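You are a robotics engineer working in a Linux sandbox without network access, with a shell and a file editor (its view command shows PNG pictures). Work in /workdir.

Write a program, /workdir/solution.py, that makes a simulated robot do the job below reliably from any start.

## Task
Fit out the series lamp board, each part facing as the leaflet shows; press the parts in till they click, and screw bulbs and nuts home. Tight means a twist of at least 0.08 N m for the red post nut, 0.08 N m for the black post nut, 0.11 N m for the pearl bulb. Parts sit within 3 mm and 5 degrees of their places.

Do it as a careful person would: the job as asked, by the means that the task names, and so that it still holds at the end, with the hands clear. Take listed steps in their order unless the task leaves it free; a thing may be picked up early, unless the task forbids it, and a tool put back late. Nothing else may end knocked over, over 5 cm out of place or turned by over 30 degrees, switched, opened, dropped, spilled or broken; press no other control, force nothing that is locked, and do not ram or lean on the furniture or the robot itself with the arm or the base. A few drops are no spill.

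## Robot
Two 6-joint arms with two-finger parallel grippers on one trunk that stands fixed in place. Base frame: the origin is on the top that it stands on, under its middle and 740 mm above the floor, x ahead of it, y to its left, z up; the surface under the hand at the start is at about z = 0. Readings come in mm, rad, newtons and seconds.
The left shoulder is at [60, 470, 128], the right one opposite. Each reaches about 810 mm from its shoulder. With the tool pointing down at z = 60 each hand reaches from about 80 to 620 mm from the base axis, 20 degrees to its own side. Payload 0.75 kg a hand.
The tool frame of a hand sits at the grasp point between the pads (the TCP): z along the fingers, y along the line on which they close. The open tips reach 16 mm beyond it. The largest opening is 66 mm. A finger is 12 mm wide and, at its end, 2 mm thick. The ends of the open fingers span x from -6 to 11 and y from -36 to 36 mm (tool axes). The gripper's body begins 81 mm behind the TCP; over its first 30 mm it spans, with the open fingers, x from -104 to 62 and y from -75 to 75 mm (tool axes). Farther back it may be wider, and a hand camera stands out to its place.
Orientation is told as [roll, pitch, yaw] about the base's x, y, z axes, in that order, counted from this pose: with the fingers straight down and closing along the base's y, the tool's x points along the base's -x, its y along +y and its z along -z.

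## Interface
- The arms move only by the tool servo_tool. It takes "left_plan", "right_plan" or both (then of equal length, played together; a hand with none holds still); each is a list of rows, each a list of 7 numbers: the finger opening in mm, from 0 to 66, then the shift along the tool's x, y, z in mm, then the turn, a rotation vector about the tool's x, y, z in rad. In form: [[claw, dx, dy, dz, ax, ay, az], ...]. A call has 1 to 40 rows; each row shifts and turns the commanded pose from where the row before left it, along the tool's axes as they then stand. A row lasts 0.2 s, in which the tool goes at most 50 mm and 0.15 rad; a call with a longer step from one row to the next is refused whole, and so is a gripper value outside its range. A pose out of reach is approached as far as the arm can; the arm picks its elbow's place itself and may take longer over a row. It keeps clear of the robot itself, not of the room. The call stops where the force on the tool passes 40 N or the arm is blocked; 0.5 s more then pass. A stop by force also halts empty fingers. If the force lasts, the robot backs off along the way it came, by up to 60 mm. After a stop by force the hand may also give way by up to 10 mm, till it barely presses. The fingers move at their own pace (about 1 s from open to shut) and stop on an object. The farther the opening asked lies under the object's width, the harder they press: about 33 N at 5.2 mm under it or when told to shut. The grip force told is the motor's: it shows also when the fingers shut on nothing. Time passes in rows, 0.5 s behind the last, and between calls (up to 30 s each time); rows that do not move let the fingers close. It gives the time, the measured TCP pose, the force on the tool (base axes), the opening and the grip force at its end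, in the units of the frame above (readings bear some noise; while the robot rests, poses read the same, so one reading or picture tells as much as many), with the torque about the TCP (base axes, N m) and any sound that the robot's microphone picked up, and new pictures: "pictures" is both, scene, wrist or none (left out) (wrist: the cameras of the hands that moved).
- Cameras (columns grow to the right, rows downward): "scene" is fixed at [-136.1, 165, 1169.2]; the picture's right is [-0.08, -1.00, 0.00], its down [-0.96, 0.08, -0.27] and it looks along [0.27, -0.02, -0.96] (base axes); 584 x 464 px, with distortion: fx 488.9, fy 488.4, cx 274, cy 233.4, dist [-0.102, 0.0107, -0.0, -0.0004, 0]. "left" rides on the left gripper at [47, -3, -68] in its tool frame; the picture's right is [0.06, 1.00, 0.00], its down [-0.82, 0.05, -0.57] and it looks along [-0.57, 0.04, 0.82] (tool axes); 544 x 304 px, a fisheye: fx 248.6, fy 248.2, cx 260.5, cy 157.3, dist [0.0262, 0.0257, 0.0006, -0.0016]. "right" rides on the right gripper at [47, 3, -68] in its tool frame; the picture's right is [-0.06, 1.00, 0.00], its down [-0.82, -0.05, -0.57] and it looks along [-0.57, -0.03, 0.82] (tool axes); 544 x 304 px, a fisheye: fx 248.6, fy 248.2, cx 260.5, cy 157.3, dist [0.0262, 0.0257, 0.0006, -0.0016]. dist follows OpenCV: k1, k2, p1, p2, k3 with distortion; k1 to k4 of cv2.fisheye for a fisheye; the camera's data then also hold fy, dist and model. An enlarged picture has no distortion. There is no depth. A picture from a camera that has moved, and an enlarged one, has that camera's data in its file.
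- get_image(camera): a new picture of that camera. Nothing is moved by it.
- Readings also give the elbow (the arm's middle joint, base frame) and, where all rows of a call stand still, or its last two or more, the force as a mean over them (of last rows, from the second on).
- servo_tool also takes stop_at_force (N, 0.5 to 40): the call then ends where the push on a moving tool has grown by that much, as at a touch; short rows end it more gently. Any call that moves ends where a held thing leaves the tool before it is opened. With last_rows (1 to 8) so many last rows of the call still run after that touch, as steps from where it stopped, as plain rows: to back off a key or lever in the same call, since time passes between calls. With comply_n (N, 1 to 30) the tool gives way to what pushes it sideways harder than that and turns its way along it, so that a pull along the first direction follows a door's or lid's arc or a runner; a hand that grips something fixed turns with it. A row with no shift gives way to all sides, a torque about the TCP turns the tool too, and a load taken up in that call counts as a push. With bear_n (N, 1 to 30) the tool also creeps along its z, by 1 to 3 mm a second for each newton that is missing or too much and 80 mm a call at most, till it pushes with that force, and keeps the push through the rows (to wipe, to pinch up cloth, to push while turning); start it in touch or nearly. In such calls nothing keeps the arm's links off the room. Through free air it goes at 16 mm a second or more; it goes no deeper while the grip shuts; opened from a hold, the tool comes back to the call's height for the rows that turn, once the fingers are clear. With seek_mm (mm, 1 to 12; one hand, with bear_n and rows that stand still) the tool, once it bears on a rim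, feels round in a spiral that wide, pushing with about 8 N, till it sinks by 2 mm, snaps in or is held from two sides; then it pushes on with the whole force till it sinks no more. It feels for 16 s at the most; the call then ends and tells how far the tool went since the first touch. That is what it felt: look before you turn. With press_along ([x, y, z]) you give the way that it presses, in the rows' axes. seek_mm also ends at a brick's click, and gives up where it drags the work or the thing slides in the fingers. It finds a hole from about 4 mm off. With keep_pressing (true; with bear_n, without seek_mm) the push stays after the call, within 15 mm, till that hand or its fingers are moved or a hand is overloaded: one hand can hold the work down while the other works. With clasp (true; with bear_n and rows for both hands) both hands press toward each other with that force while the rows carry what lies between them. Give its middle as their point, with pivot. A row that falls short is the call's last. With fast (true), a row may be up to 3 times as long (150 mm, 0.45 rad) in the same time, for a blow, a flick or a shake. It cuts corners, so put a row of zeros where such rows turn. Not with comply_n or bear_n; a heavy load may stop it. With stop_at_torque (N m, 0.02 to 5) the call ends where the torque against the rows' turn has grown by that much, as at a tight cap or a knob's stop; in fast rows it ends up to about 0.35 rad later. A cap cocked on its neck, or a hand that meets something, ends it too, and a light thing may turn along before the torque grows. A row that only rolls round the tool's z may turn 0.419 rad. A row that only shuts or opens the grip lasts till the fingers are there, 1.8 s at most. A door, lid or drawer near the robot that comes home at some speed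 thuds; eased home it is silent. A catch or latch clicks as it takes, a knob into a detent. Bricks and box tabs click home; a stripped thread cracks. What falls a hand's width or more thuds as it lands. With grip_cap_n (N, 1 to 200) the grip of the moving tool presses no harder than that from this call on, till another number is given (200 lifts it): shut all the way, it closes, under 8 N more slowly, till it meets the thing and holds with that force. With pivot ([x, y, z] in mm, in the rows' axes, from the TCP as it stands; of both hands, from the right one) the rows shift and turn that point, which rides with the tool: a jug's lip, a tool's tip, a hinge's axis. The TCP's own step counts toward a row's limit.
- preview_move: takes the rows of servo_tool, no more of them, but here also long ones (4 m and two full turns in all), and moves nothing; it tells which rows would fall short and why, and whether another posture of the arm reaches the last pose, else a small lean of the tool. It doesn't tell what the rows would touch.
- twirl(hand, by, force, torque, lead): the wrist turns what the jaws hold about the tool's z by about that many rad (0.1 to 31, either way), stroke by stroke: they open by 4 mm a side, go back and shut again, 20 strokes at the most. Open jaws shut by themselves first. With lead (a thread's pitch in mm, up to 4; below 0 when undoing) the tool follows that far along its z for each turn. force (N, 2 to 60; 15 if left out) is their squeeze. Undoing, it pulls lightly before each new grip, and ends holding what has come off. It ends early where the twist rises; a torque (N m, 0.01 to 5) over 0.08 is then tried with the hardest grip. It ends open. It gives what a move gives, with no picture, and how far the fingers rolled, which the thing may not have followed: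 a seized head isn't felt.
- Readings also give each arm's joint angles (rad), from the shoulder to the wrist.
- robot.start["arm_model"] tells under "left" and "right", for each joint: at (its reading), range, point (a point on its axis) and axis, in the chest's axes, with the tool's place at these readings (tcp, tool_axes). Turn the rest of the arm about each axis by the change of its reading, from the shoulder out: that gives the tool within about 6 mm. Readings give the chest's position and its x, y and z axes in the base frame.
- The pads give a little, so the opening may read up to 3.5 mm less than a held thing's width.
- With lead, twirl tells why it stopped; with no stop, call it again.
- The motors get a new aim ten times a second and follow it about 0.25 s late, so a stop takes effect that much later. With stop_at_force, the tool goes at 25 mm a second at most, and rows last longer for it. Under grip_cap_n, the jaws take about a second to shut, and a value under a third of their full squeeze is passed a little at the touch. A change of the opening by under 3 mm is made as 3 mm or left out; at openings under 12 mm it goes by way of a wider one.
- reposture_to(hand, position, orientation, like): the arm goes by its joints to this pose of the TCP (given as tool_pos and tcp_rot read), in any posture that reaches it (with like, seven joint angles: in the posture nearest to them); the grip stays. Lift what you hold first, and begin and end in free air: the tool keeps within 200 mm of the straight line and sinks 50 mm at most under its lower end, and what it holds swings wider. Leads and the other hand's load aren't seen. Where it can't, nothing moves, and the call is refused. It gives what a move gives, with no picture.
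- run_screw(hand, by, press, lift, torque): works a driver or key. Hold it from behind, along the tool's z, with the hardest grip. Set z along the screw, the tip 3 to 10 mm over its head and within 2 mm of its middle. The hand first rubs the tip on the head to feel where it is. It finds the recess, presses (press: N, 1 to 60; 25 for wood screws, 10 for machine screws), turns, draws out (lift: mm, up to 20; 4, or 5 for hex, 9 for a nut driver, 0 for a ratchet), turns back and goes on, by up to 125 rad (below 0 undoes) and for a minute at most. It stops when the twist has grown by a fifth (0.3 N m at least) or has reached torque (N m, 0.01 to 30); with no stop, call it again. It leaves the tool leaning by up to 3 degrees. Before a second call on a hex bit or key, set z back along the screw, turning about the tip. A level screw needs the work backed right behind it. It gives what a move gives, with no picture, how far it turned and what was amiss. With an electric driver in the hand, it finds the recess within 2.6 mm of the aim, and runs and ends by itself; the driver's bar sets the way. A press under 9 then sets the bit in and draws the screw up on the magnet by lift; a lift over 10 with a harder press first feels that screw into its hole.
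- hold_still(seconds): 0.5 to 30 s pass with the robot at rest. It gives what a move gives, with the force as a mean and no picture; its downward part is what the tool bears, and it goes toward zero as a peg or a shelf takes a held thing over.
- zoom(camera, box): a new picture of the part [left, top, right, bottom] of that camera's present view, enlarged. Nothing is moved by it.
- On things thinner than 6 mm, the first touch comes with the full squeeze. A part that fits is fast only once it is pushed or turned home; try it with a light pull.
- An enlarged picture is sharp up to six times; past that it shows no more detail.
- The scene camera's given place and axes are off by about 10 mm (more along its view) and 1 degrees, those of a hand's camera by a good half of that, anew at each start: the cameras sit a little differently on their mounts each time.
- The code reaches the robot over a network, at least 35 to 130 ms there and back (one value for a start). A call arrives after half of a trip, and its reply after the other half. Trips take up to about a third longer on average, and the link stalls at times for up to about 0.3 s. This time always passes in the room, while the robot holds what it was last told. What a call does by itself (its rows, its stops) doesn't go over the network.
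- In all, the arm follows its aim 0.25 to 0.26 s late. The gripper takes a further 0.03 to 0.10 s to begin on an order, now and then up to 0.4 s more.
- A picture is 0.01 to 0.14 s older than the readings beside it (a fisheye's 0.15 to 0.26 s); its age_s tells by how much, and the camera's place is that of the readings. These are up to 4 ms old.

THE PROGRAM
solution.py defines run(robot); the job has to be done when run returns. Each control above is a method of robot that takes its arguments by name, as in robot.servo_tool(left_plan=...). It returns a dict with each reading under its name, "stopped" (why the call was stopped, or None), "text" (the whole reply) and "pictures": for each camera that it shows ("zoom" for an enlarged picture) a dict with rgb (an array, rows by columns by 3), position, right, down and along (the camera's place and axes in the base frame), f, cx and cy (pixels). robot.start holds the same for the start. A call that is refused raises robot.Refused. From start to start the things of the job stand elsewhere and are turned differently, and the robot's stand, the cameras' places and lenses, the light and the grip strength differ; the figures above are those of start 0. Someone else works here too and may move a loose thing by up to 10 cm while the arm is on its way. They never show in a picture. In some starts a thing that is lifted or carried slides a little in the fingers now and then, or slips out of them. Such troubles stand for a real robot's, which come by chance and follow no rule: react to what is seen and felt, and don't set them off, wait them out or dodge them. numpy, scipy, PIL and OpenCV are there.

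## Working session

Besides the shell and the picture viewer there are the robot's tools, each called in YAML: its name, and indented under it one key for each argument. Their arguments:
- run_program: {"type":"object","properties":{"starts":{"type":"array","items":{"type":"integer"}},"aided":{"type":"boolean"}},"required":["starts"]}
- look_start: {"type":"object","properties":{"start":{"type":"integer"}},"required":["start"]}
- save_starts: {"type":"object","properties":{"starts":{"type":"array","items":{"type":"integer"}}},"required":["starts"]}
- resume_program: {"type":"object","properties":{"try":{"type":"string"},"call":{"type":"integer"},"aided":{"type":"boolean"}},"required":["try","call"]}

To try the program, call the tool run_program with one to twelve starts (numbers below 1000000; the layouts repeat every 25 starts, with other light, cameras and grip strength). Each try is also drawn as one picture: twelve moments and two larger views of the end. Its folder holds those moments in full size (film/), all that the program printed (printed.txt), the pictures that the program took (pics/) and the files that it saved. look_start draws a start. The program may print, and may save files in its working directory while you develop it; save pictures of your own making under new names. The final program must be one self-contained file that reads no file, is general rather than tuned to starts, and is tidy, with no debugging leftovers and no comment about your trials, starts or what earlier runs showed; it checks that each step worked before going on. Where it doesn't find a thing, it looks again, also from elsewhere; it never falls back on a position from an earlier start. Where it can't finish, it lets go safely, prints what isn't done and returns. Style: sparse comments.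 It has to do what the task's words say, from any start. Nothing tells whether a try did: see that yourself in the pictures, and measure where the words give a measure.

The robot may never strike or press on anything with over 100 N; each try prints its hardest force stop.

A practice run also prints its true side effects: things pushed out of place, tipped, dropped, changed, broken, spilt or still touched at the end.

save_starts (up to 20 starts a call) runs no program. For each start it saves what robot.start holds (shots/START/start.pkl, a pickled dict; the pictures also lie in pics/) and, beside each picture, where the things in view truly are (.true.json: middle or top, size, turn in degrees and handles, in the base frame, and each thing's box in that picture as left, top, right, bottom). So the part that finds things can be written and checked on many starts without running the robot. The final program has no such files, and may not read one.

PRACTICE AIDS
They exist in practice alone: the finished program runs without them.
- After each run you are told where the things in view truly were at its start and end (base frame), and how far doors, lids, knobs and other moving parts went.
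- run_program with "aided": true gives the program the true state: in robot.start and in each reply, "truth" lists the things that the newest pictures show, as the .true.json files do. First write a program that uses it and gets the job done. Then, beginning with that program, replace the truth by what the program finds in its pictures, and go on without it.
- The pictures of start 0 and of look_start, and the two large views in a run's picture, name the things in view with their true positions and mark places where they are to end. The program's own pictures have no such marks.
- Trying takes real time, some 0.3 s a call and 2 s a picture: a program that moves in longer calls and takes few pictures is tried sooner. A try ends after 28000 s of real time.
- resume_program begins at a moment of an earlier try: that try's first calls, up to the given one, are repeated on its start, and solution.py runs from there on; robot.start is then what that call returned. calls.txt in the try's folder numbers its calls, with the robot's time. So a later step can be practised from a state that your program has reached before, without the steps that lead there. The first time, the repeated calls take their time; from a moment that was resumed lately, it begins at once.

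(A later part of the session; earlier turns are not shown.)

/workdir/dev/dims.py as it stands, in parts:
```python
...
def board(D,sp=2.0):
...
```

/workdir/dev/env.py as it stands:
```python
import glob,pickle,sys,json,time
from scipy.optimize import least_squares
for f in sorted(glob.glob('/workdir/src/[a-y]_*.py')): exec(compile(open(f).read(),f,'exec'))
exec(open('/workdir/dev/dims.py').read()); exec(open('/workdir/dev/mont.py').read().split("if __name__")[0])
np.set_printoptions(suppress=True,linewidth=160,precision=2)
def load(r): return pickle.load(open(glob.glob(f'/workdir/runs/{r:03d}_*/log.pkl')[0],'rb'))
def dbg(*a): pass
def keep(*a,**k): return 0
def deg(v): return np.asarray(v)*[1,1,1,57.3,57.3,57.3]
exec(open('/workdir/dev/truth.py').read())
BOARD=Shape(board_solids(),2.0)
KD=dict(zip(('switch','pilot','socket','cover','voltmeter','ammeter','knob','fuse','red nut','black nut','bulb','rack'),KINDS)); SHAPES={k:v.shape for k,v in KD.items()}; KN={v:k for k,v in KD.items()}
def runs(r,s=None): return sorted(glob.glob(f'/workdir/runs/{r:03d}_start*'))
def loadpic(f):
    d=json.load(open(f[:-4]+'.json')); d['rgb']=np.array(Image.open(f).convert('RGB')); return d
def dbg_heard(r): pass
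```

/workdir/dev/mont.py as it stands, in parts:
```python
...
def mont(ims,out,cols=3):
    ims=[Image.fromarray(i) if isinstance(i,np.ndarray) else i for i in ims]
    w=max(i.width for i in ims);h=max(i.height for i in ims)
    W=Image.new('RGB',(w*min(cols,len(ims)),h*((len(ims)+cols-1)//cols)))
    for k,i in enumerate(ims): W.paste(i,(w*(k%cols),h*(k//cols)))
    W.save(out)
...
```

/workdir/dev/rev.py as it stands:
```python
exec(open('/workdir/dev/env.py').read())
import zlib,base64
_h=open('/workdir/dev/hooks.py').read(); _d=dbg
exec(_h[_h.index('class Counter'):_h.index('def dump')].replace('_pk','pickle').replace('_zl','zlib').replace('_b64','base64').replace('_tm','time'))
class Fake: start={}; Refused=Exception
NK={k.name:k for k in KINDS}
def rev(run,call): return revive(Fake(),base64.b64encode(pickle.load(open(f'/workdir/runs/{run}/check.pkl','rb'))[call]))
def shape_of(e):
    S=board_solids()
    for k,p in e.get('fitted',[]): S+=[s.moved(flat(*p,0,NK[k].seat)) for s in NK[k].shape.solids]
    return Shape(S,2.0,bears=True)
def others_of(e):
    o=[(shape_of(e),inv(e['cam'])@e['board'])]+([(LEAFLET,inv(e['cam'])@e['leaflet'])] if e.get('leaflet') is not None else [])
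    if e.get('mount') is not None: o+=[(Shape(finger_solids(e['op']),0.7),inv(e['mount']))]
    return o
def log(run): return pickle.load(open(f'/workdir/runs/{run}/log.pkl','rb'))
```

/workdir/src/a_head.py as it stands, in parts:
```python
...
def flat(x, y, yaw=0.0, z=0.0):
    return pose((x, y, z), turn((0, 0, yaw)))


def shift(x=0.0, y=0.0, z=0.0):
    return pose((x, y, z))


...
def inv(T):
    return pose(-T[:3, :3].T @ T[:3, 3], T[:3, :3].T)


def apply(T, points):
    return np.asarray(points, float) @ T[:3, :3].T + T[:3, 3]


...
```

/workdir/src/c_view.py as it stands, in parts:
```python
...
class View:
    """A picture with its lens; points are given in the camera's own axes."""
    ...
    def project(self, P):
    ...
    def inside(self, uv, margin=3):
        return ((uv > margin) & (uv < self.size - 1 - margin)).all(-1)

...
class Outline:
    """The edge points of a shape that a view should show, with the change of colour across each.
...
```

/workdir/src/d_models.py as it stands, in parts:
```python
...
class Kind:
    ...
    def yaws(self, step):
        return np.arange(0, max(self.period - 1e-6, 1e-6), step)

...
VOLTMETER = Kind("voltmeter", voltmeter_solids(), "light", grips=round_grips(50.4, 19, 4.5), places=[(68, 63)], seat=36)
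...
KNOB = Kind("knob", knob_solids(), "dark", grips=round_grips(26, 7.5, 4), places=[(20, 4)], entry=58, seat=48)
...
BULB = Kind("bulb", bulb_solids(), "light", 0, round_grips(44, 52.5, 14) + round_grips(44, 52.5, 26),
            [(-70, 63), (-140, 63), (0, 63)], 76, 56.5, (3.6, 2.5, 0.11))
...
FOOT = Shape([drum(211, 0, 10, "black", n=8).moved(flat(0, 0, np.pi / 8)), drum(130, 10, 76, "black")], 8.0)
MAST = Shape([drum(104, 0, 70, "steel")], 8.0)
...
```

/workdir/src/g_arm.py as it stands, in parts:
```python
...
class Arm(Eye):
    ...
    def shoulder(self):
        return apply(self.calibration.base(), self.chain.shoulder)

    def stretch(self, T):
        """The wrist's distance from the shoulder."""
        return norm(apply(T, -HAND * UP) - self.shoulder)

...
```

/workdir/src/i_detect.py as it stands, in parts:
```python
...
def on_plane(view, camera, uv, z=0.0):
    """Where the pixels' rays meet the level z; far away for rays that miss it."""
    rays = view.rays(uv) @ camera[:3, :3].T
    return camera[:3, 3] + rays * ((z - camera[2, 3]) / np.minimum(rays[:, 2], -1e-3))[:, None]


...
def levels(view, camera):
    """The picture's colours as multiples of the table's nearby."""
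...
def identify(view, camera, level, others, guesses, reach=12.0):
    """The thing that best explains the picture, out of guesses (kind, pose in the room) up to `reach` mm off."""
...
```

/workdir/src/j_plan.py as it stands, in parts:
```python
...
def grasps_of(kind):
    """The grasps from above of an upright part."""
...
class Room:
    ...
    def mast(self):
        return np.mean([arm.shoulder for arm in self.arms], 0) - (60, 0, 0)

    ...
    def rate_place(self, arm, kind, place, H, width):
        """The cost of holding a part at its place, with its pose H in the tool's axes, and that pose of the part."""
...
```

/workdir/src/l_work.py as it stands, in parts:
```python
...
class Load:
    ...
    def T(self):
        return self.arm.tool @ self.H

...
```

```bash
cd /workdir && awk '/^== voltmeter/{f=1} f' runs/032_start32/dbg.txt | cut -c1-200 | grep -vE "crossing|hints (left|right|scene) \[\]" | head -60; echo ......; awk '/^== three-pin/{f=1} f' runs/032_start28/dbg.txt | cut -c1-200 | grep -vE "crossing|lower|hints (left|right|scene) \[\]|lacking" | head -90
```

```text
== voltmeter (68, 63) call 236 clock 443.80
  route right fit [ 379.38 -147.33] 0.30 lean 0 w 50.40 d 4.50 at [ 301.6  -352.73] -99.09 end tilt 0.00 0.00
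    part 59 0.01 0.07 [ -3.71 -16.59  -2.02   0.1    0.09  -2.51]
    seen voltmeter 0.53 [ 264.19 -327.12    0.  ] -100.93 tilt 0.00
  SETBACK it isn't where it was 
  route right fit [ 379.38 -147.33] 1.10 lean 0 w 50.40 d 4.50 at [ 264.19 -327.12] -100.93 end tilt 0.00 0.00
    part 61 0.02 0.08 [ -1.23 -10.61  -3.6   -0.15   0.04  -0.81]
    hints right [(0.34, [232.0, -307.0, 13.0])]
    seen bulb 0.77 [ 238.18 -317.13    0.  ] 22.28 tilt 0.00
    hints right [(0.54, [334.0, -283.0, 65.0]), (0.57, [292.0, -76.0, 112.0])]
    hints right [(0.46, [338.0, -26.0, 73.0]), (0.31, [260.0, -106.0, 65.0])]
    hints right [(0.35, [383.0, -278.0, 25.0])]
    hints scene [(0.49, [355.0, -593.0, 27.0]), (0.49, [290.0, -529.0, 25.0]), (0.43, [292.0, -514.0, 27.0]), (0.67, [-37.0, -548.0, 25.0]), (0.3, [-66.0, -426.0, 25.0])]
    hints scene [(0.61, [530.0, -516.0, 25.0]), (0.61, [288.0, -529.0, 24.0]), (0.45, [289.0, -514.0, 27.0]), (0.45, [383.0, -280.0, 25.0]), (0.46, [303.0, -272.0, 25.0])]
    seen bulb 0.67 [ 474.77 -263.53    0.  ] 27.26 tilt 0.00
    hints scene [(0.48, [262.0, -259.0, 25.0]), (0.44, [382.0, -280.0, 25.0])]
    hints right [(0.31, [509.0, -477.0, 25.0])]
  lacking ['voltmeter'] 131
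    seen red nut 0.60 [ 250.23 -516.14    0.  ] 140.04 tilt 0.00
    seen red nut 0.57 [ 249.8 -515.9    0. ] 136.17 tilt 0.00
  lacking ['voltmeter'] 101
  lacking ['voltmeter'] 74
  lacking ['voltmeter'] 51
    seen red nut 0.61 [ 249.87 -515.69    0.  ] 110.79 tilt 0.00
    hints right [(0.42, [346.0, -268.0, 26.0]), (0.43, [486.0, -283.0, 24.0])]
  lacking ['voltmeter'] 38
    hints left [(0.44, [294.0, 104.0, 24.0]), (0.45, [490.0, -146.0, 25.0])]
  lacking ['voltmeter'] 28
  lacking ['voltmeter'] 23
    hints left [(0.43, [158.0, 579.0, 24.0]), (0.34, [-55.0, 502.0, 24.0]), (0.33, [7.0, 340.0, 23.0])]
  lacking ['voltmeter'] 19
    hints left [(0.49, [414.0, 84.0, 25.0])]
  lacking ['voltmeter'] 15
  lacking ['voltmeter'] 11
    hints left [(0.54, [496.0, -151.0, 24.0])]
    hints right [(0.38, [432.0, -145.0, 25.0])]
    hints right [(0.38, [422.0, -152.0, 25.0]), (0.5, [499.0, -173.0, 24.0]), (0.5, [535.0, -84.0, 27.0])]
    hints right [(0.4, [433.0, -182.0, 25.0]), (0.46, [496.0, -228.0, 24.0])]
  lacking ['voltmeter'] 8
    seen bulb 0.78 [ 476.61 -262.34    0.  ] 127.90 tilt 0.00
    hints right [(0.39, [416.0, -111.0, 24.0])]
  lacking ['voltmeter'] 7
    hints right [(0.4, [324.0, -267.0, 24.0])]
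  lacking ['voltmeter'] 5
    hints right [(0.34, [-5.0, -581.0, 23.0])]
  lacking ['voltmeter'] 4
  lacking ['voltmeter'] 3
    hints left [(0.35, [-83.0, 505.0, 24.0])]
  lacking ['voltmeter'] 2
    seen red nut 0.65 [ 248.85 -516.69    0.  ] 118.80 tilt 0.00
    hints right [(0.63, [-33.0, -375.0, 25.0]), (0.35, [234.0, -316.0, 26.0])]
  lacking ['voltmeter'] 1
    hints right [(0.55, [415.0, -87.0, 25.0])]
    hints right [(0.36, [412.0, -37.0, 25.0])]
  lacking ['voltmeter'] 0
    hints left [(0.39, [398.0, 27.0, 72.0])]
    hints right [(0.36, [291.0, -239.0, 73.0])]
    hints right [(0.46, [287.0, -266.0, 24.0])]
    hints right [(0.4, [430.0, -138.0, 25.0])]
    hints right [(0.53, [499.0, -171.0, 24.0]), (0.31, [538.0, -159.0, 27.0]), (0.38, [422.0, -145.0, 25.0]), (0.49, [539.0, -59.0, 27.0])]
......
== three-pin module (-12, -62) call 245 clock 601.10
  route left fit [197.73  73.88] 1.36 lean 0 w 40 d 4.00 at [276.   355.72] -54.27 end tilt 0.00 0.00
    part 83 0.85 0.85 [-0.06 -0.04  0.59  0.06 -0.44 -0.07]
    near 85 0.73 [-0.2  -0.03 -0.57 -0.05 -0.1  -0.06]
      settled 1 [ 0.56 -0.1   0.66]
    grip 38.80 40 33.20
      HALT clock: 614.4 | stopped in row 6 (left hand): the held thing left the tool; the commanded pose is now the measured one
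  SETBACK stopped in row 6 (left hand): the held thing left the tool; the commanded pose is now the measured one 
  LOST at [275.38 355.48  96.98] 254
        look 86
    hints left [(0.59, [341.0, 379.0, 12.0])]
    hints left [(0.74, [341.0, 379.0, 12.0])]
    seen three-pin module 1.00 [341.26 378.86  24.03] -88.36 tilt 179.98
  route left rescue [327.99 340.  ] 256.59 lean 0.70 w 40 d 4.00 at [341.26 378.86] -88.36 end tilt 90.00 0.87
    near 89 0.68 [ 1.55 -0.53 -0.08 -1.9  -0.4  -0.42]
      settled 2 [-0.18  0.47  1.  ]
    grip 44.80 40 33.00
    held 90 0.55 0.55 [-1.87  0.23  0.    1.13 -1.21  0.55]
    down [330.13 340.11  24.13] 0.23 89.21
        look 91
        look 92
    hints left [(0.73, [369.0, 340.0, 12.0])]
    hints left [(0.74, [369.0, 341.0, 12.0])]
    seen three-pin module 1.00 [369.32 340.53  24.03] -179.03 tilt 179.99
  route left rescue [347.99 340.  ] 255.73 lean 0.70 w 40 d 4.00 at [369.32 340.53] -179.03 end tilt 90.00 0.87
    near 95 0.69 [ 0.31  0.45 -0.03  1.42 -0.76 -0.43]
      settled 0 [ 0.17 -0.14  1.14]
    grip 44.80 40 32.90
    held 96 0.51 0.58 [-2.42  0.71  0.99 -1.14 -2.08 -0.96]
    down [349.57 338.91  24.85] 1.03 89.06
        look 97
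        look 98
    hints left [(0.74, [387.0, 337.0, 12.0])]
    hints left [(0.72, [386.0, 337.0, 12.0])]
    seen three-pin module 1.00 [386.2  337.24  24.03] 177.22 tilt 179.99
  route left rescue [367.99 340.  ] 255.67 lean 0.70 w 40 d 4.00 at [386.2  337.24] 177.22 end tilt 90.00 0.87
    near 101 0.70 [ 0.47  0.59 -0.12  1.49 -0.66 -0.46]
      settled 3 [-0.98  0.31 -1.52]
    grip 44.80 40 32.50
    held 102 0.51 0.51 [-1.14  0.07  0.88 -1.28 -1.01 -0.89]
    down [369.82 339.31  24.43] 0.51 89.28
        look 103
        look 104
    hints left [(0.73, [410.0, 338.0, 12.0])]
    hints left [(0.72, [409.0, 338.0, 12.0])]
    seen three-pin module 1.00 [408.82 338.46  24.03] -2.05 tilt 179.98
  route left rescue [387.99 340.  ] 256.37 lean 0.70 w 44 d 4.00 at [408.82 338.46] -2.05 end tilt 90.00 0.87
    near 107 0.65 [ 1.68 -0.65 -0.23 -0.41 -1.6  -0.5 ]
      settled 3 [-0.46  0.19  0.49]
    grip 46.80 44 32.60
    held 108 0.61 0.65 [-3.42 -0.35  1.62  2.2  -2.38  1.61]
    down [390.3  339.7   23.67] 0.77 89.06
        look 109
        look 110
    hints left [(0.69, [432.0, 341.0, 12.0])]
    hints left [(0.74, [431.0, 342.0, 12.0])]
    seen three-pin module 1.00 [430.74 341.54  24.03] 92.59 tilt 179.98
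  route left rescue [407.99 340.  ] 256.83 lean 0.70 w 44 d 4.00 at [430.74 341.54] 92.59 end tilt 90.00 0.87
    near 113 0.75 [-1.26  1.76 -0.45  0.35  1.44 -0.64]
      settled 3 [ 0.3  -0.11  0.59]
    grip 46.80 44 32.80
    held 114 0.48 0.55 [-1.85  0.48 -0.35  1.88 -1.95  1.08]
    down [409.18 339.9   23.22] 0.36 88.82
        look 115
        look 116
    hints left [(0.68, [454.0, 341.0, 12.0])]
    hints left [(0.74, [453.0, 341.0, 12.0])]
    seen three-pin module 1.00 [453.4  340.84  24.03] 92.05 tilt 179.98
  route left rescue [447.99 360.  ] 257.01 lean 0.70 w 44 d 4.00 at [453.4  340.84] 92.05 end tilt 90.00 0.87
    near 119 0.75 [-1.25  1.93 -0.2   0.38  1.44 -0.56]
      settled 2 [0.69 0.25 0.95]
    grip 46.80 44 33.00
    held 120 0.57 0.57 [-2.68  0.09 -0.15 -0.52 -0.91 -0.6 ]
    down [449.32 359.04  23.23] 0.31 89.38
        look 121
        look 122
    hints left [(0.68, [489.0, 359.0, 12.0])]
    hints left [(0.73, [489.0, 359.0, 12.0])]
    seen three-pin module 1.00 [489.29 358.76  24.03] 89.12 tilt 180.00
  route left rescue [470.41 366.01] 257.26 lean -0.80 w 44 d 4.00 at [489.29 358.76] 89.12 end tilt 90.00 0.77
    near 125 0.44 [ 0.54  0.81 -0.67 -1.99 -0.06  0.06]
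      settled 1 [0.63 0.15 1.08]
    grip 46.80 44 33.10
      HALT clock: 935.9 | left hand out of reach, approached as far as the arm can: row 10 (row 10: joint 5 at its end (1 is at the shoulder); short by 4.0 mm and 0.017 rad)
    held 126 0.74 0.74 [ 0.5   0.28  0.26 -0.03  0.13 -0.11]
    down [471.03 365.52  21.79] -1.21 89.83
        look 127
        look 128
    hints left [(0.76, [435.0, 345.0, 12.0])]
    hints left [(0.69, [435.0, 345.0, 12.0])]
```

```bash
cd /workdir && awk '/^== black nut/{f=1} f' runs/032_start18/dbg.txt | cut -c1-200 | grep -vE "crossing|lower|hints (left|right|scene) \[\]|lacking|turned|back|shut|settled|snug" | head -70; grep -E "seen bulb|seen rack|leaflet|finer|board by" runs/032_start18/dbg.txt | head -20
```

```text
== black nut (140, 4) call 434 clock 786.80
  route right fit [ 341.55 -211.3 ] 6.11 lean 0 w 16.80 d 5 at [ 473.07 -103.95] 168.42 end tilt 0.00 0.00
    part 91 0.13 0.45 [-0.14  0.29 -0.97  0.3  -0.68 -0.  ]
    seen black nut 0.75 [ 473.35 -102.99    0.  ] 12.02 tilt 0.00
  SETBACK it isn't where it was 
  route right fit [ 341.55 -211.3 ] 5.82 lean 0 w 16.80 d 5 at [ 473.35 -102.99] 12.02 end tilt 0.00 0.00
    part 94 0.11 0.46 [-0.34 -1.14 -1.    0.31  0.71 -0.  ]
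    hints right [(0.31, [452.0, -150.0, 11.0])]
    seen black nut 0.76 [ 473.48 -102.69    0.  ] 37.71 tilt 0.00
  SETBACK it isn't where it was 
  route right fit [ 341.55 -211.3 ] 5.95 lean 0 w 16.80 d 5 at [ 473.48 -102.69] 37.71 end tilt 0.00 0.00
    part 97 0.10 0.46 [-0.85 -0.86 -0.8   0.88  0.14  0.  ]
    seen black nut 0.74 [ 473.39 -102.9     0.  ] 38.10 tilt 0.00
  SETBACK it isn't where it was 
  route right fit [ 341.55 -211.3 ] 7.53 lean 0 w 16.80 d 5 at [ 473.39 -102.9 ] 38.10 end tilt 0.00 0.00
    part 100 0.64 0.64 [-0.53 -1.43  0.87 -0.88 -1.07  0.  ]
    near 102 0.59 [ 0.16 -0.41 -0.91 -0.66 -0.84  0.  ]
    grip 15.70 16.80 32.90
    held 103 0.73 0.73 [ 0.73  0.26  0.02  0.02 -1.19  0.  ]
    board 104 0.67 209 [0.32 0.15 0.54 0.08 0.22 0.12]
    offered [ 0.54 -0.16 67.6  -0.05 -0.09 -0.05]
      at [ 0.78 -0.95 63.79 -0.5  -0.6   0.16]
      bear 5 [2.1, 4.2, 4.9] clock: 860.8
      at [ 0.6   0.67 60.57 -0.22 -0.55  0.22]
      at [ 0.6   0.67 60.57 -0.22 -0.55  0.22]
    held 105 0.74 0.74 [ 0.03  0.   -0.05 -0.22 -0.51 -0.  ]
      at [ 0.1   0.18 59.95 -0.48 -1.07  0.16]
      REGRIP 15.70
      bear 5 [-6.3, -4.9, 5.9] clock: 868.7
      at [ 0.89  0.05 60.05 -0.11 -0.21  0.17]
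      ENGAGED 90.76 board -89.42
== bulb (-70, 63) call 521 clock 953.70
  SETBACK there is no way to bring it to its place 
    seen bulb 0.85 [ 220.33 -298.21    0.  ] 123.91 tilt 0.00
    seen bulb 0.85 [ 325.71 -344.59    0.  ] 3.50 tilt 0.00
    seen bulb 0.82 [ 371.94 -588.38    0.  ] 157.28 tilt 0.00
  SETBACK there is no way to bring it to its place 
    seen bulb 0.85 [ 220.33 -298.23    0.  ] 123.91 tilt 0.00
    seen bulb 0.85 [ 325.72 -344.6     0.  ] 3.50 tilt 0.00
    seen bulb 0.81 [ 371.95 -588.39    0.  ] 157.32 tilt 0.00
  SETBACK there is no way to bring it to its place 
    seen bulb 0.85 [ 220.34 -298.23    0.  ] 123.91 tilt 0.00
    seen bulb 0.85 [ 325.72 -344.6     0.  ] 3.50 tilt 0.00
    seen bulb 0.82 [ 371.7  -588.52    0.  ] 157.43 tilt 0.00
  SETBACK there is no way to bring it to its place 
    seen bulb 0.85 [ 220.34 -298.22    0.  ] 123.91 tilt 0.00
    seen bulb 0.84 [ 325.67 -344.62    0.  ] 2.32 tilt 0.00
    seen bulb 0.83 [ 371.67 -588.43    0.  ] 157.33 tilt 0.00
  SETBACK there is no way to bring it to its place 
    seen bulb 0.85 [ 220.33 -298.23    0.  ] 123.91 tilt 0.00
    seen bulb 0.84 [ 325.71 -344.59    0.  ] 2.32 tilt 0.00
    hints left [(0.31, [-31.0, 555.0, 19.0])]
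    seen bulb 0.83 [ 371.77 -588.5     0.  ] 157.36 tilt 0.00
  SETBACK there is no way to bring it to its place 
    seen bulb 0.85 [ 220.33 -298.22    0.  ] 123.48 tilt 0.00
    seen bulb 0.84 [ 325.7 -344.6    0. ] 2.32 tilt 0.00
    seen bulb 0.83 [ 371.69 -588.52    0.  ] 157.21 tilt 0.00
  SETBACK there is no way to bring it to its place 
    seen bulb 0.85 [ 220.31 -298.23    0.  ] 123.48 tilt 0.00
board by scene 0.83
finer 0.84 [ 0.84 -1.32 -0.24 -0.22 -0.1  -0.  ]
leaflet 1.00 [545. -75.   0.]
    seen bulb 0.85 [ 220.32 -298.21    0.  ] 123.91 tilt 0.00
    seen rack 0.68 [ 401.41 -397.93    0.  ] 89.33 tilt 0.00
    seen bulb 0.84 [ 325.72 -344.57    0.  ] 98.26 tilt 0.00
    seen bulb 0.83 [ 371.51 -588.41    0.  ] 154.68 tilt 0.00
    seen bulb 0.85 [ 220.33 -298.21    0.  ] 123.91 tilt 0.00
    seen bulb 0.85 [ 325.71 -344.59    0.  ] 3.50 tilt 0.00
    seen bulb 0.82 [ 371.94 -588.38    0.  ] 157.28 tilt 0.00
    seen bulb 0.85 [ 220.33 -298.23    0.  ] 123.91 tilt 0.00
    seen bulb 0.85 [ 325.72 -344.6     0.  ] 3.50 tilt 0.00
    seen bulb 0.81 [ 371.95 -588.39    0.  ] 157.32 tilt 0.00
    seen bulb 0.85 [ 220.34 -298.23    0.  ] 123.91 tilt 0.00
    seen bulb 0.85 [ 325.72 -344.6     0.  ] 3.50 tilt 0.00
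    seen bulb 0.82 [ 371.7  -588.52    0.  ] 157.43 tilt 0.00
    seen bulb 0.85 [ 220.34 -298.22    0.  ] 123.91 tilt 0.00
    seen bulb 0.84 [ 325.67 -344.62    0.  ] 2.32 tilt 0.00
    seen bulb 0.83 [ 371.67 -588.43    0.  ] 157.33 tilt 0.00
    seen bulb 0.85 [ 220.33 -298.23    0.  ] 123.91 tilt 0.00
```

```bash
cd /workdir && cat > dev/t39.py <<'E'
exec(open('/workdir/dev/rev.py').read())
ims=[]
L=log('032_start32')
for i in (59,60,61,62,63): ims.append(cv2.resize(L[i]['pic']['rgb'],(400,400))); print(i,L[i]['tag'])
L=log('032_start18')
for i in (91,94,100): ims.append(cv2.resize(L[i]['pic']['rgb'],(400,400)))
L=log('032_start28')
for i in (90,91,92,93): ims.append(cv2.resize(L[i]['pic']['rgb'],(400,400)))
mont(ims,'/workdir/pics/m.png',4)
j=rev('032_start18',521); r=j.room
print(r.board[:3,3],[a.shoulder for a in j.arms])
for pl in BULB.places:
  for a in j.arms:
    for g in (grasps_of(BULB)[0],grasps_of(BULB)[80]):
        S=r.board@flat(*pl,0,BULB.seat); T=S@g.T
        print(pl,a.name,g.depth,round(a.stretch(T)),round(a.stretch(shift(z=19.5)@T)),r.rate_place(a,BULB,pl,inv(g.T),44)[0])
E
python3 dev/t39.py; awk '/^== three-pin/{f=1} f' runs/032_start28/dbg.txt | cut -c1-200 | grep -E "route|seen|down" | tail -32; grep -E "^==" runs/032_start28/dbg.txt
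```

```text
59 part
60 scan
61 part
62 scan
63 scan
[336.41 -71.34   0.  ] [array([ 63.13, 469.83, 127.23]), array([  60.02, -471.19,  126.15])]
(-70, 63) left 14 607 613 inf
(-70, 63) left 26 603 609 inf
(-70, 63) right 14 608 615 inf
(-70, 63) right 26 605 611 inf
(-140, 63) left 14 554 561 0.16576758642225414
(-140, 63) left 26 550 556 0.16588353609082765
(-140, 63) right 14 664 669 inf
(-140, 63) right 26 661 666 inf
(0, 63) left 14 663 668 inf
(0, 63) left 26 659 665 inf
(0, 63) right 14 556 563 0.049249909370075604
(0, 63) right 26 553 559 0.04925687460275212
    seen three-pin module 1.00 [435.2  344.75  24.03] -58.62 tilt 179.98
  route left rescue [407.99 340.  ] 256.19 lean 0.70 w 44 d 4.00 at [435.2  344.75] -58.62 end tilt 90.00 0.87
    down [410.73 338.94  23.26] 0.38 89.34
    seen three-pin module 1.00 [449.25 338.83  24.03] -90.22 tilt 180.00
  route left rescue [447.99 360.  ] 256.99 lean 0.70 w 44 d 4.00 at [449.25 338.83] -90.22 end tilt 90.00 0.87
    seen three-pin module 1.00 [455.98 369.8   24.03] 74.87 tilt 180.00
  route left rescue [470.41 366.01] 258.30 lean -0.80 w 40 d 4.00 at [455.98 369.8 ] 74.87 end tilt 90.00 0.77
    down [470.75 366.23  23.05] -1.02 89.81
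    seen three-pin module 1.00 [435.4  345.48  24.04] 29.28 tilt 179.98
  route left rescue [407.99 340.  ] 256.16 lean 0.70 w 40 d 4.00 at [435.4  345.48] 29.28 end tilt 90.00 0.87
    down [409.8  340.12  24.06] 0.28 88.86
    seen three-pin module 1.00 [448.7  340.41  24.03] -179.42 tilt 179.98
  route left rescue [447.99 360.  ] 256.96 lean 0.70 w 40 d 4.00 at [448.7  340.41] -179.42 end tilt 90.00 0.87
    down [449.64 360.83  24.24] 0.42 88.87
    seen three-pin module 1.00 [490.12 360.82  24.03] -179.37 tilt 179.99
  route left rescue [470.41 366.01] 257.18 lean -0.80 w 40 d 4.00 at [490.12 360.82] -179.37 end tilt 90.00 0.77
    down [470.15 365.97  23.18] -0.92 89.92
    seen three-pin module 1.00 [433.75 344.87  24.04] 29.11 tilt 179.98
  route left rescue [407.99 340.  ] 256.15 lean 0.70 w 40 d 4.00 at [433.75 344.87] 29.11 end tilt 90.00 0.87
    down [408.98 338.46  24.46] 0.50 89.01
    seen three-pin module 1.00 [453.02 339.19  24.03] 0.35 tilt 179.98
  route left rescue [447.99 360.  ] 256.98 lean 0.70 w 40 d 4.00 at [453.02 339.19] 0.35 end tilt 90.00 0.87
    down [449.22 360.63  24.16] 0.27 89.31
    seen three-pin module 1.00 [489.51 361.42  24.03] 1.48 tilt 179.99
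  route left rescue [470.41 366.01] 257.15 lean -0.80 w 40 d 4.00 at [489.51 361.42] 1.48 end tilt 90.00 0.77
    down [470.22 366.32  27.24] 3.07 90.06
    seen three-pin module 1.00 [434.34 344.88  24.03] -150.78 tilt 179.98
  route left rescue [407.99 340.  ] 256.16 lean 0.70 w 40 d 4.00 at [434.34 344.88] -150.78 end tilt 90.00 0.87
    down [410.01 339.15  24.49] 0.60 89.11
    seen three-pin module 1.00 [448.01 338.14  24.03] -1.84 tilt 179.98
  route left rescue [427.99 340.  ] 256.84 lean 0.70 w 40 d 4.00 at [448.01 338.14] -1.84 end tilt 90.00 0.87
    down [429.42 340.01  24.26] 0.37 89.23
== survey call 27 clock 67.10
== switch module (-135, -62) call 145 clock 456.40
== switch module (-107, -62) call 167 clock 485.70
== switch module (-79, -62) call 195 clock 528.50
== pilot lamp module (-51, -62) call 221 clock 560.50
== three-pin module (-12, -62) call 245 clock 601.10
```

View /workdir/pics/m.png

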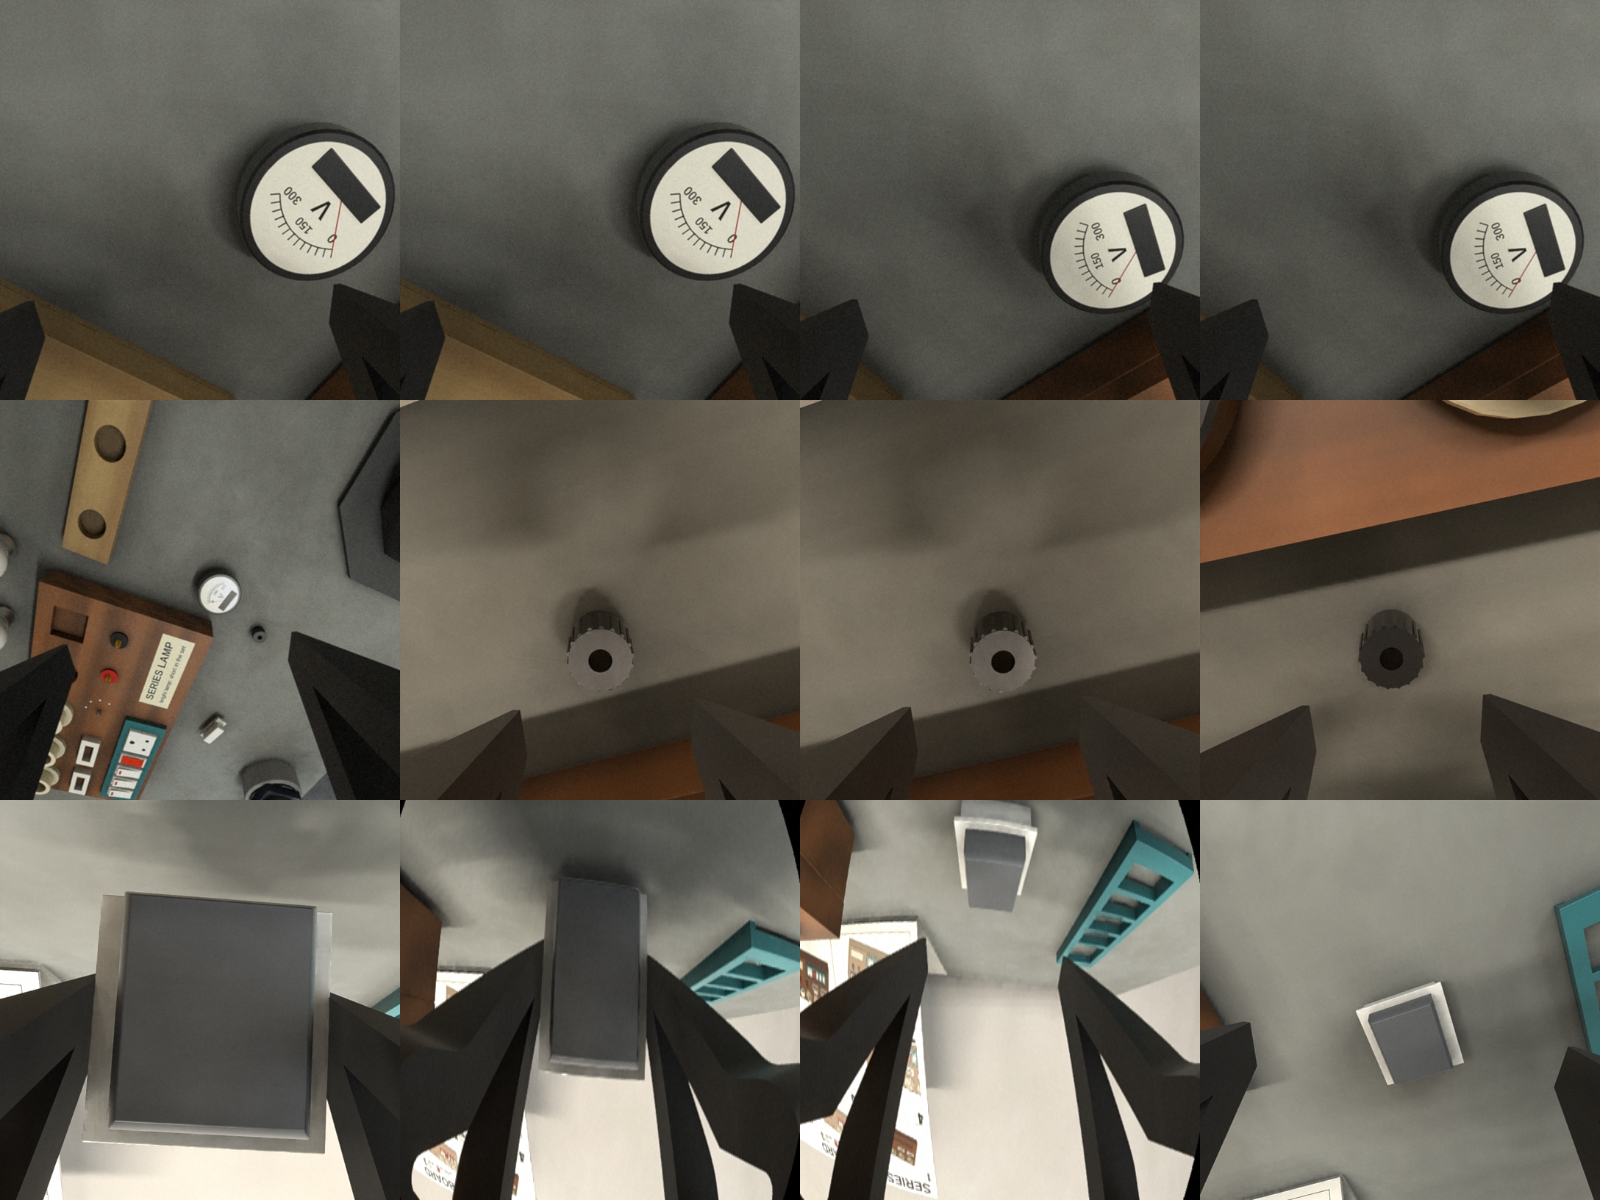

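```bash
cd /workdir && cat > dev/t40.py <<'E'
exec(open('/workdir/dev/rev.py').read())
L=log('032_start32'); j=rev('032_start32',236)
def feet(e): return [(MAST,inv(e['cam'])@shift(*j.room.mast[:2]))]+[(FOOT,inv(e['cam'])@shift(*a.shoulder[:2])) for a in j.arms]
for i in range(60,80):
    e=L[i]
    if e['tag']!='scan': continue
    v=View(e['pic']); cam=e['cam']; lv=levels(v,cam); o=others_of(e)+feet(e)
    uv=v.project(apply(inv(cam),[[232,-307,25]]))
    if not v.inside(uv,10)[0]: continue
    out=[]
    for kind in (VOLTMETER,BULB):
        x,y,_=on_plane(v,cam,uv[0],0.7*kind.size[2])[0]
        t=identify(v,cam,lv,o,[(kind,flat(x,y,a)) for a in kind.yaws(np.pi/12)])
        out.append((kind.name,round(t.quality,2),round(t.fit.score,2),t.T[:3,3].round().tolist()))
    print(i,e['eye'],cam[2,3].round(),out)
E
python3 dev/t40.py; awk '/^== survey/{f=1} /^== switch/{f=0} f' runs/032_start28/dbg.txt | cut -c1-130 | head -60; grep -n HAND src/e_kin.py | head -3
```

```text
62 right 174.0 [('voltmeter', 0.35, 0.74, [232.0, -308.0, 2.0]), ('bulb', 0.06, 0.29, [232.0, -310.0, -5.0])]
63 right 400.0 [('voltmeter', 0.5, 0.5, [234.0, -310.0, 11.0]), ('bulb', 0.83, 0.83, [232.0, -309.0, -25.0])]
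69 right 211.0 [('voltmeter', 0.79, 0.79, [232.0, -308.0, 2.0]), ('bulb', 0.06, 0.29, [229.0, -309.0, -13.0])]
70 right 208.0 [('voltmeter', 0.75, 0.75, [232.0, -308.0, 3.0]), ('bulb', 0.39, 0.39, [232.0, -309.0, -17.0])]
72 scene 1096.0 [('voltmeter', 0.76, 0.76, [231.0, -309.0, 10.0]), ('bulb', 0.47, 0.93, [230.0, -310.0, -18.0])]
== survey call 27 clock 67.10
    seen ammeter 0.87 [ 172.04 -258.06    0.  ] -120.30 tilt 0.00
    seen bulb 0.92 [ 145.03 -346.97    0.  ] 28.68 tilt 0.00
    seen bulb 0.94 [ 190.61 -161.8     0.  ] 31.70 tilt 0.00
    seen knob 0.86 [ 258.03 -253.32    0.  ] 78.54 tilt 0.00
    seen switch module 0.87 [106.62  63.33   0.  ] -118.73 tilt 0.00
    seen black nut 0.81 [ 95.48 -39.27   0.  ] 77.82 tilt 0.00
    seen fuse carrier 0.80 [131.07 330.29   0.  ] 129.12 tilt 0.00
    seen fuse carrier 0.80 [  5.41 236.18   0.  ] 121.08 tilt 0.00
    seen three-pin module 0.86 [276.   355.72   0.  ] -54.27 tilt 0.00
    seen switch module 0.84 [351.12 312.17   0.  ] -16.42 tilt 0.00
    seen pilot lamp module 0.80 [236.78 490.15   0.  ] -174.05 tilt 0.00
    seen rack 0.76 [ 334.49 -250.06    0.  ] 90.11 tilt 0.00
    seen bulb 0.65 [418.23  63.54   0.  ] 31.68 tilt 0.00
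    seen red nut 0.79 [404.04 -10.67   0.  ] 22.67 tilt 0.00
    seen bulb 0.65 [418.24  63.47   0.  ] 31.72 tilt 0.00
    seen cover plate 0.84 [418.18 463.32   0.  ] 7.80 tilt 0.00
    seen switch module 0.80 [320.57 562.04   0.  ] 132.28 tilt 0.00
  lacking ['voltmeter'] 131
  lacking ['voltmeter'] 82
  lacking ['voltmeter'] 56
    seen bulb 0.72 [418.99  63.26   0.  ] 105.49 tilt 0.00
  lacking ['voltmeter'] 46
    seen bulb 0.79 [  80.78 -306.76    0.  ] 155.30 tilt 0.00
  lacking ['voltmeter'] 37
  lacking ['voltmeter'] 33
  lacking ['voltmeter'] 26
  lacking ['voltmeter'] 22
  lacking ['voltmeter'] 18
  lacking ['voltmeter'] 13
  lacking ['voltmeter'] 11
  lacking ['voltmeter'] 9
  lacking ['voltmeter'] 7
  lacking ['voltmeter'] 5
  lacking ['voltmeter'] 4
  lacking ['voltmeter'] 3
  lacking ['voltmeter'] 2
  lacking ['voltmeter'] 1
  lacking ['voltmeter'] 0
  lacking ['voltmeter'] 124
  lacking ['voltmeter'] 75
  lacking ['voltmeter'] 49
  lacking ['voltmeter'] 39
  lacking ['voltmeter'] 35
  lacking ['voltmeter'] 31
  lacking ['voltmeter'] 24
  lacking ['voltmeter'] 19
  lacking ['voltmeter'] 14
  lacking ['voltmeter'] 12
  lacking ['voltmeter'] 10
  lacking ['voltmeter'] 8
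  lacking ['voltmeter'] 6
  lacking ['voltmeter'] 5
  lacking ['voltmeter'] 4
  lacking ['voltmeter'] 3
  lacking ['voltmeter'] 2
  lacking ['voltmeter'] 1
  lacking ['voltmeter'] 0
3:UPPER_ARM, FOREARM, HAND = np.array([60.0, 0.0, 300.0]), 300.0, 200.0
21:        return out + [T @ shift(z=HAND)]
28:        w = T[:3, 3] - HAND * T[:3, 2] - self.shoulder
```

```bash
cd /workdir && for r in 032_start42 031_start14 031_start11; do awk '/^== knob/{f=1} /^== fuse/{f=0} f' runs/$r/dbg.txt | cut -c1-150 | grep -vE "lower|settled|hints"; done
```

```text
== knob (20, 4) call 353 clock 574.80
  route right fit [386.25  96.17] 33.98 lean -0.40 w 26 d 4 at [ 236.48 -264.96] -147.78 end tilt 0.00 0.40
    part 77 0.69 0.71 [-1.38  0.13 -0.8   0.33 -0.09  1.07]
    near 79 0.65 [ 0.36 -0.02  0.54  0.03 -0.52  0.09]
    grip 23.80 26 33.10
    held 80 0.68 0.68 [ 0.37  0.28 -0.13 -0.71 -0.04 -1.69]
    board 81 0.63 523 [-0.78  0.9   0.61  0.18 -0.33  0.  ]
    offered [ 0.77 -1.32 58.57 -0.03 -0.27 -0.07]
      at [-0.7  -0.34 57.3   0.49  0.56  0.24]
      bear 8 [6.7, 13.8, 10.1] clock: 617.1
      at [-2.37  0.63 57.03  0.93  1.69  0.18]
      bear 8 [-5.2, -10.2, -0.6] clock: 622.1 | the right tool went since the first touch: [-1.0, -3.3, -9.1] | stopped in row 8 (right hand): it sank
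      at [ 0.44  0.06 48.26  1.58  3.03  0.31]
    held 82 0.40 0.51 [ 0.06 -0.   -0.15  0.31  3.5   0.64]
      at [ 0.   -0.   48.56  0.15 -0.26 -0.46]
      HEARD snap 625.40
      bear 24 [-3.8, -6.9, 27.9] clock: 625.4 | heard: snap
      at [-0.41 -0.19 45.69  0.53  0.67 -0.51]
== knob (20, 4) call 239 clock 412.40
  route right fit [342.69  -1.82] 33.10 lean 0.20 w 26 d 4 at [ 588.51 -256.92] 54.84 end tilt 0.00 0.20
    part 60 0.53 0.67 [ 2.29 -5.35 -0.3   0.31 -0.06  0.98]
    near 62 0.66 [ 0.01 -0.13  0.24  0.31 -0.24  0.04]
    grip 24.70 26 32.80
    held 63 0.78 0.78 [ 1.32  0.15  0.13  0.06  0.41 -0.07]
    board 64 0.71 575 [-0.2  -0.55  0.58  0.17 -0.01  0.07]
    offered [ 0.18 -0.68 57.68 -0.35 -0.11  0.39]
      at [ 0.06  0.8  55.83  0.14  0.49 -0.23]
      bear 8 [7.2, 13.8, 10.9] clock: 454.7
      at [-0.57  1.06 48.42  0.64  1.5  -0.21]
      at [-0.57  1.06 48.42  0.64  1.5  -0.21]
    held 65 0.71 0.71 [ 0.05  0.05 -0.24  0.22  0.21  0.17]
      at [-0.55 -0.47 48.57  0.99  1.63 -0.24]
      REGRIP 24.80
      HEARD snap 461.80
      bear 24 [-2.5, -3.7, 25.4] clock: 461.8 | heard: snap
      at [-0.67  1.12 45.97  0.95  0.75 -0.22]
== knob (20, 4) call 265 clock 534.20
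  route right fit [324.35   6.19] 12.20 lean 0 w 26 d 4 at [ 298.47 -387.31] -119.79 end tilt 0.00 0.00
    part 67 0.13 0.53 [-2.57 -9.93 -0.78 -0.62 -0.11 -0.8 ]
    seen bulb 0.73 [ 590.35 -261.01    0.  ] 43.43 tilt 0.00
    seen knob 0.74 [ 290.29 -378.92    0.  ] -119.33 tilt 0.00
    seen red nut 0.68 [ 324.11 -181.86    0.  ] 62.85 tilt 0.00
  SETBACK it isn't where it was 
  route right fit [324.35   6.19] 24.36 lean 0 w 26 d 4 at [ 290.29 -378.92] -119.33 end tilt 0.00 0.00
    part 70 0.23 0.58 [ 0.68  1.89 -0.51 -0.3  -0.14 -1.39]
    seen knob 0.61 [ 289.62 -379.05    0.  ] -120.78 tilt 0.00
    seen red nut 0.68 [ 323.46 -182.27    0.  ] 94.65 tilt 0.00
  SETBACK it isn't where it was 
  route right fit [324.35   6.19] 32.37 lean -0.20 w 26 d 4 at [ 289.62 -379.05] -120.78 end tilt 0.00 0.20
    part 73 0.45 0.63 [-0.42  1.34 -0.75 -0.27  0.19  0.74]
    near 75 0.62 [ 0.07  0.38 -0.33  0.23 -0.24 -0.32]
    grip 24.00 26 32.60
    held 76 0.64 0.64 [-1.5  -0.02  0.05 -0.47 -0.05  0.22]
    board 77 0.63 511 [ 0.64 -0.5  -0.23 -0.22  0.04  0.19]
    offered [-0.46 -0.36 62.82 -0.09  0.1   0.08]
      at [ 0.31  0.64 58.46  0.09  0.32  0.01]
      bear 8 [12.1, 12.4, 13.5] clock: 605.9
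      at [ 0.19  0.65 58.37  0.13  0.42 -0.  ]
      bear 8 [3.1, 3.2, 4.2] clock: 611.4 | the right tool went since the first touch: [-2.0, 1.8, -8.9] | stopped in row 8 (right hand): it sank and 
      at [-1.63 -0.93 49.22  0.45  0.69  0.42]
    held 78 0.46 0.46 [ 0.12  0.04 -0.13 -0.31 -0.28 -0.07]
      at [-0.53 -0.1  49.36  0.13  0.64  0.68]
      HEARD snap 615.00
      bear 24 [6.5, 4.3, 29.3] clock: 615.0 | heard: snap
      at [-1.68 -0.91 47.82  0.63  1.7   0.82]
```

```bash
cd /workdir && grep -n "def draw" -A14 dev/dims.py | head -30; cat > dev/t41.py <<'E'
exec(open('/workdir/dev/rev.py').read())
L=log('032_start42'); ims=[]
for i in (79,80,82):
    e=L[i]; v=View(e['pic']); im=e['pic']['rgb'].copy(); 
    ims.append(im.copy())
    line=Outline(v,KNOB.shape,e['T']); uv=v.project(apply(e['T'],line.points))
    for p in uv: cv2.circle(im,tuple(np.round(p*16).astype(int)),12,(0,255,0),-1,shift=4)
    ims.append(im)
mont([ims[k] for k in (0,2,4,1,3,5)],'/workdir/pics/m.png',3)
E
python3 dev/t41.py
```

```text
21:def draw(view,shape,T,others=(),ground='table',img=None,s=1):
22-    if img is None: img=cv2.resize(view.rgb,None,fx=s,fy=s,interpolation=cv2.INTER_CUBIC)
23-    o=Outline(view,shape,T,others,ground,limit=3000)
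24-    if len(o):
25-        o.search(view,T,3); sup=o.support(view,T)
26-        for (u,v),q in zip((o.uv+0.5)*s-0.5,sup):
27-            cv2.circle(img,(int(round(u*16)),int(round(v*16))),10,(0,255,0) if q>0.4 else (255,0,255),-1,cv2.LINE_AA,4)
28-    return img
29-def bundle(views,Ts,build,D,free,others=None,ground='table',reaches=(6,4,3,3),sig=1.0,verbose=True):
30-    D=dict(D); D0=dict(D); Ts=list(Ts); n=len(free); others=others or [()]*len(views)
31-    for reach in reaches:
32-        sh=build(D); e0=sh.edges
33-        dE=[]
34-        for k in free:
35-            h=0.002 if k.startswith('da') or k.startswith('ang') else 0.02
```

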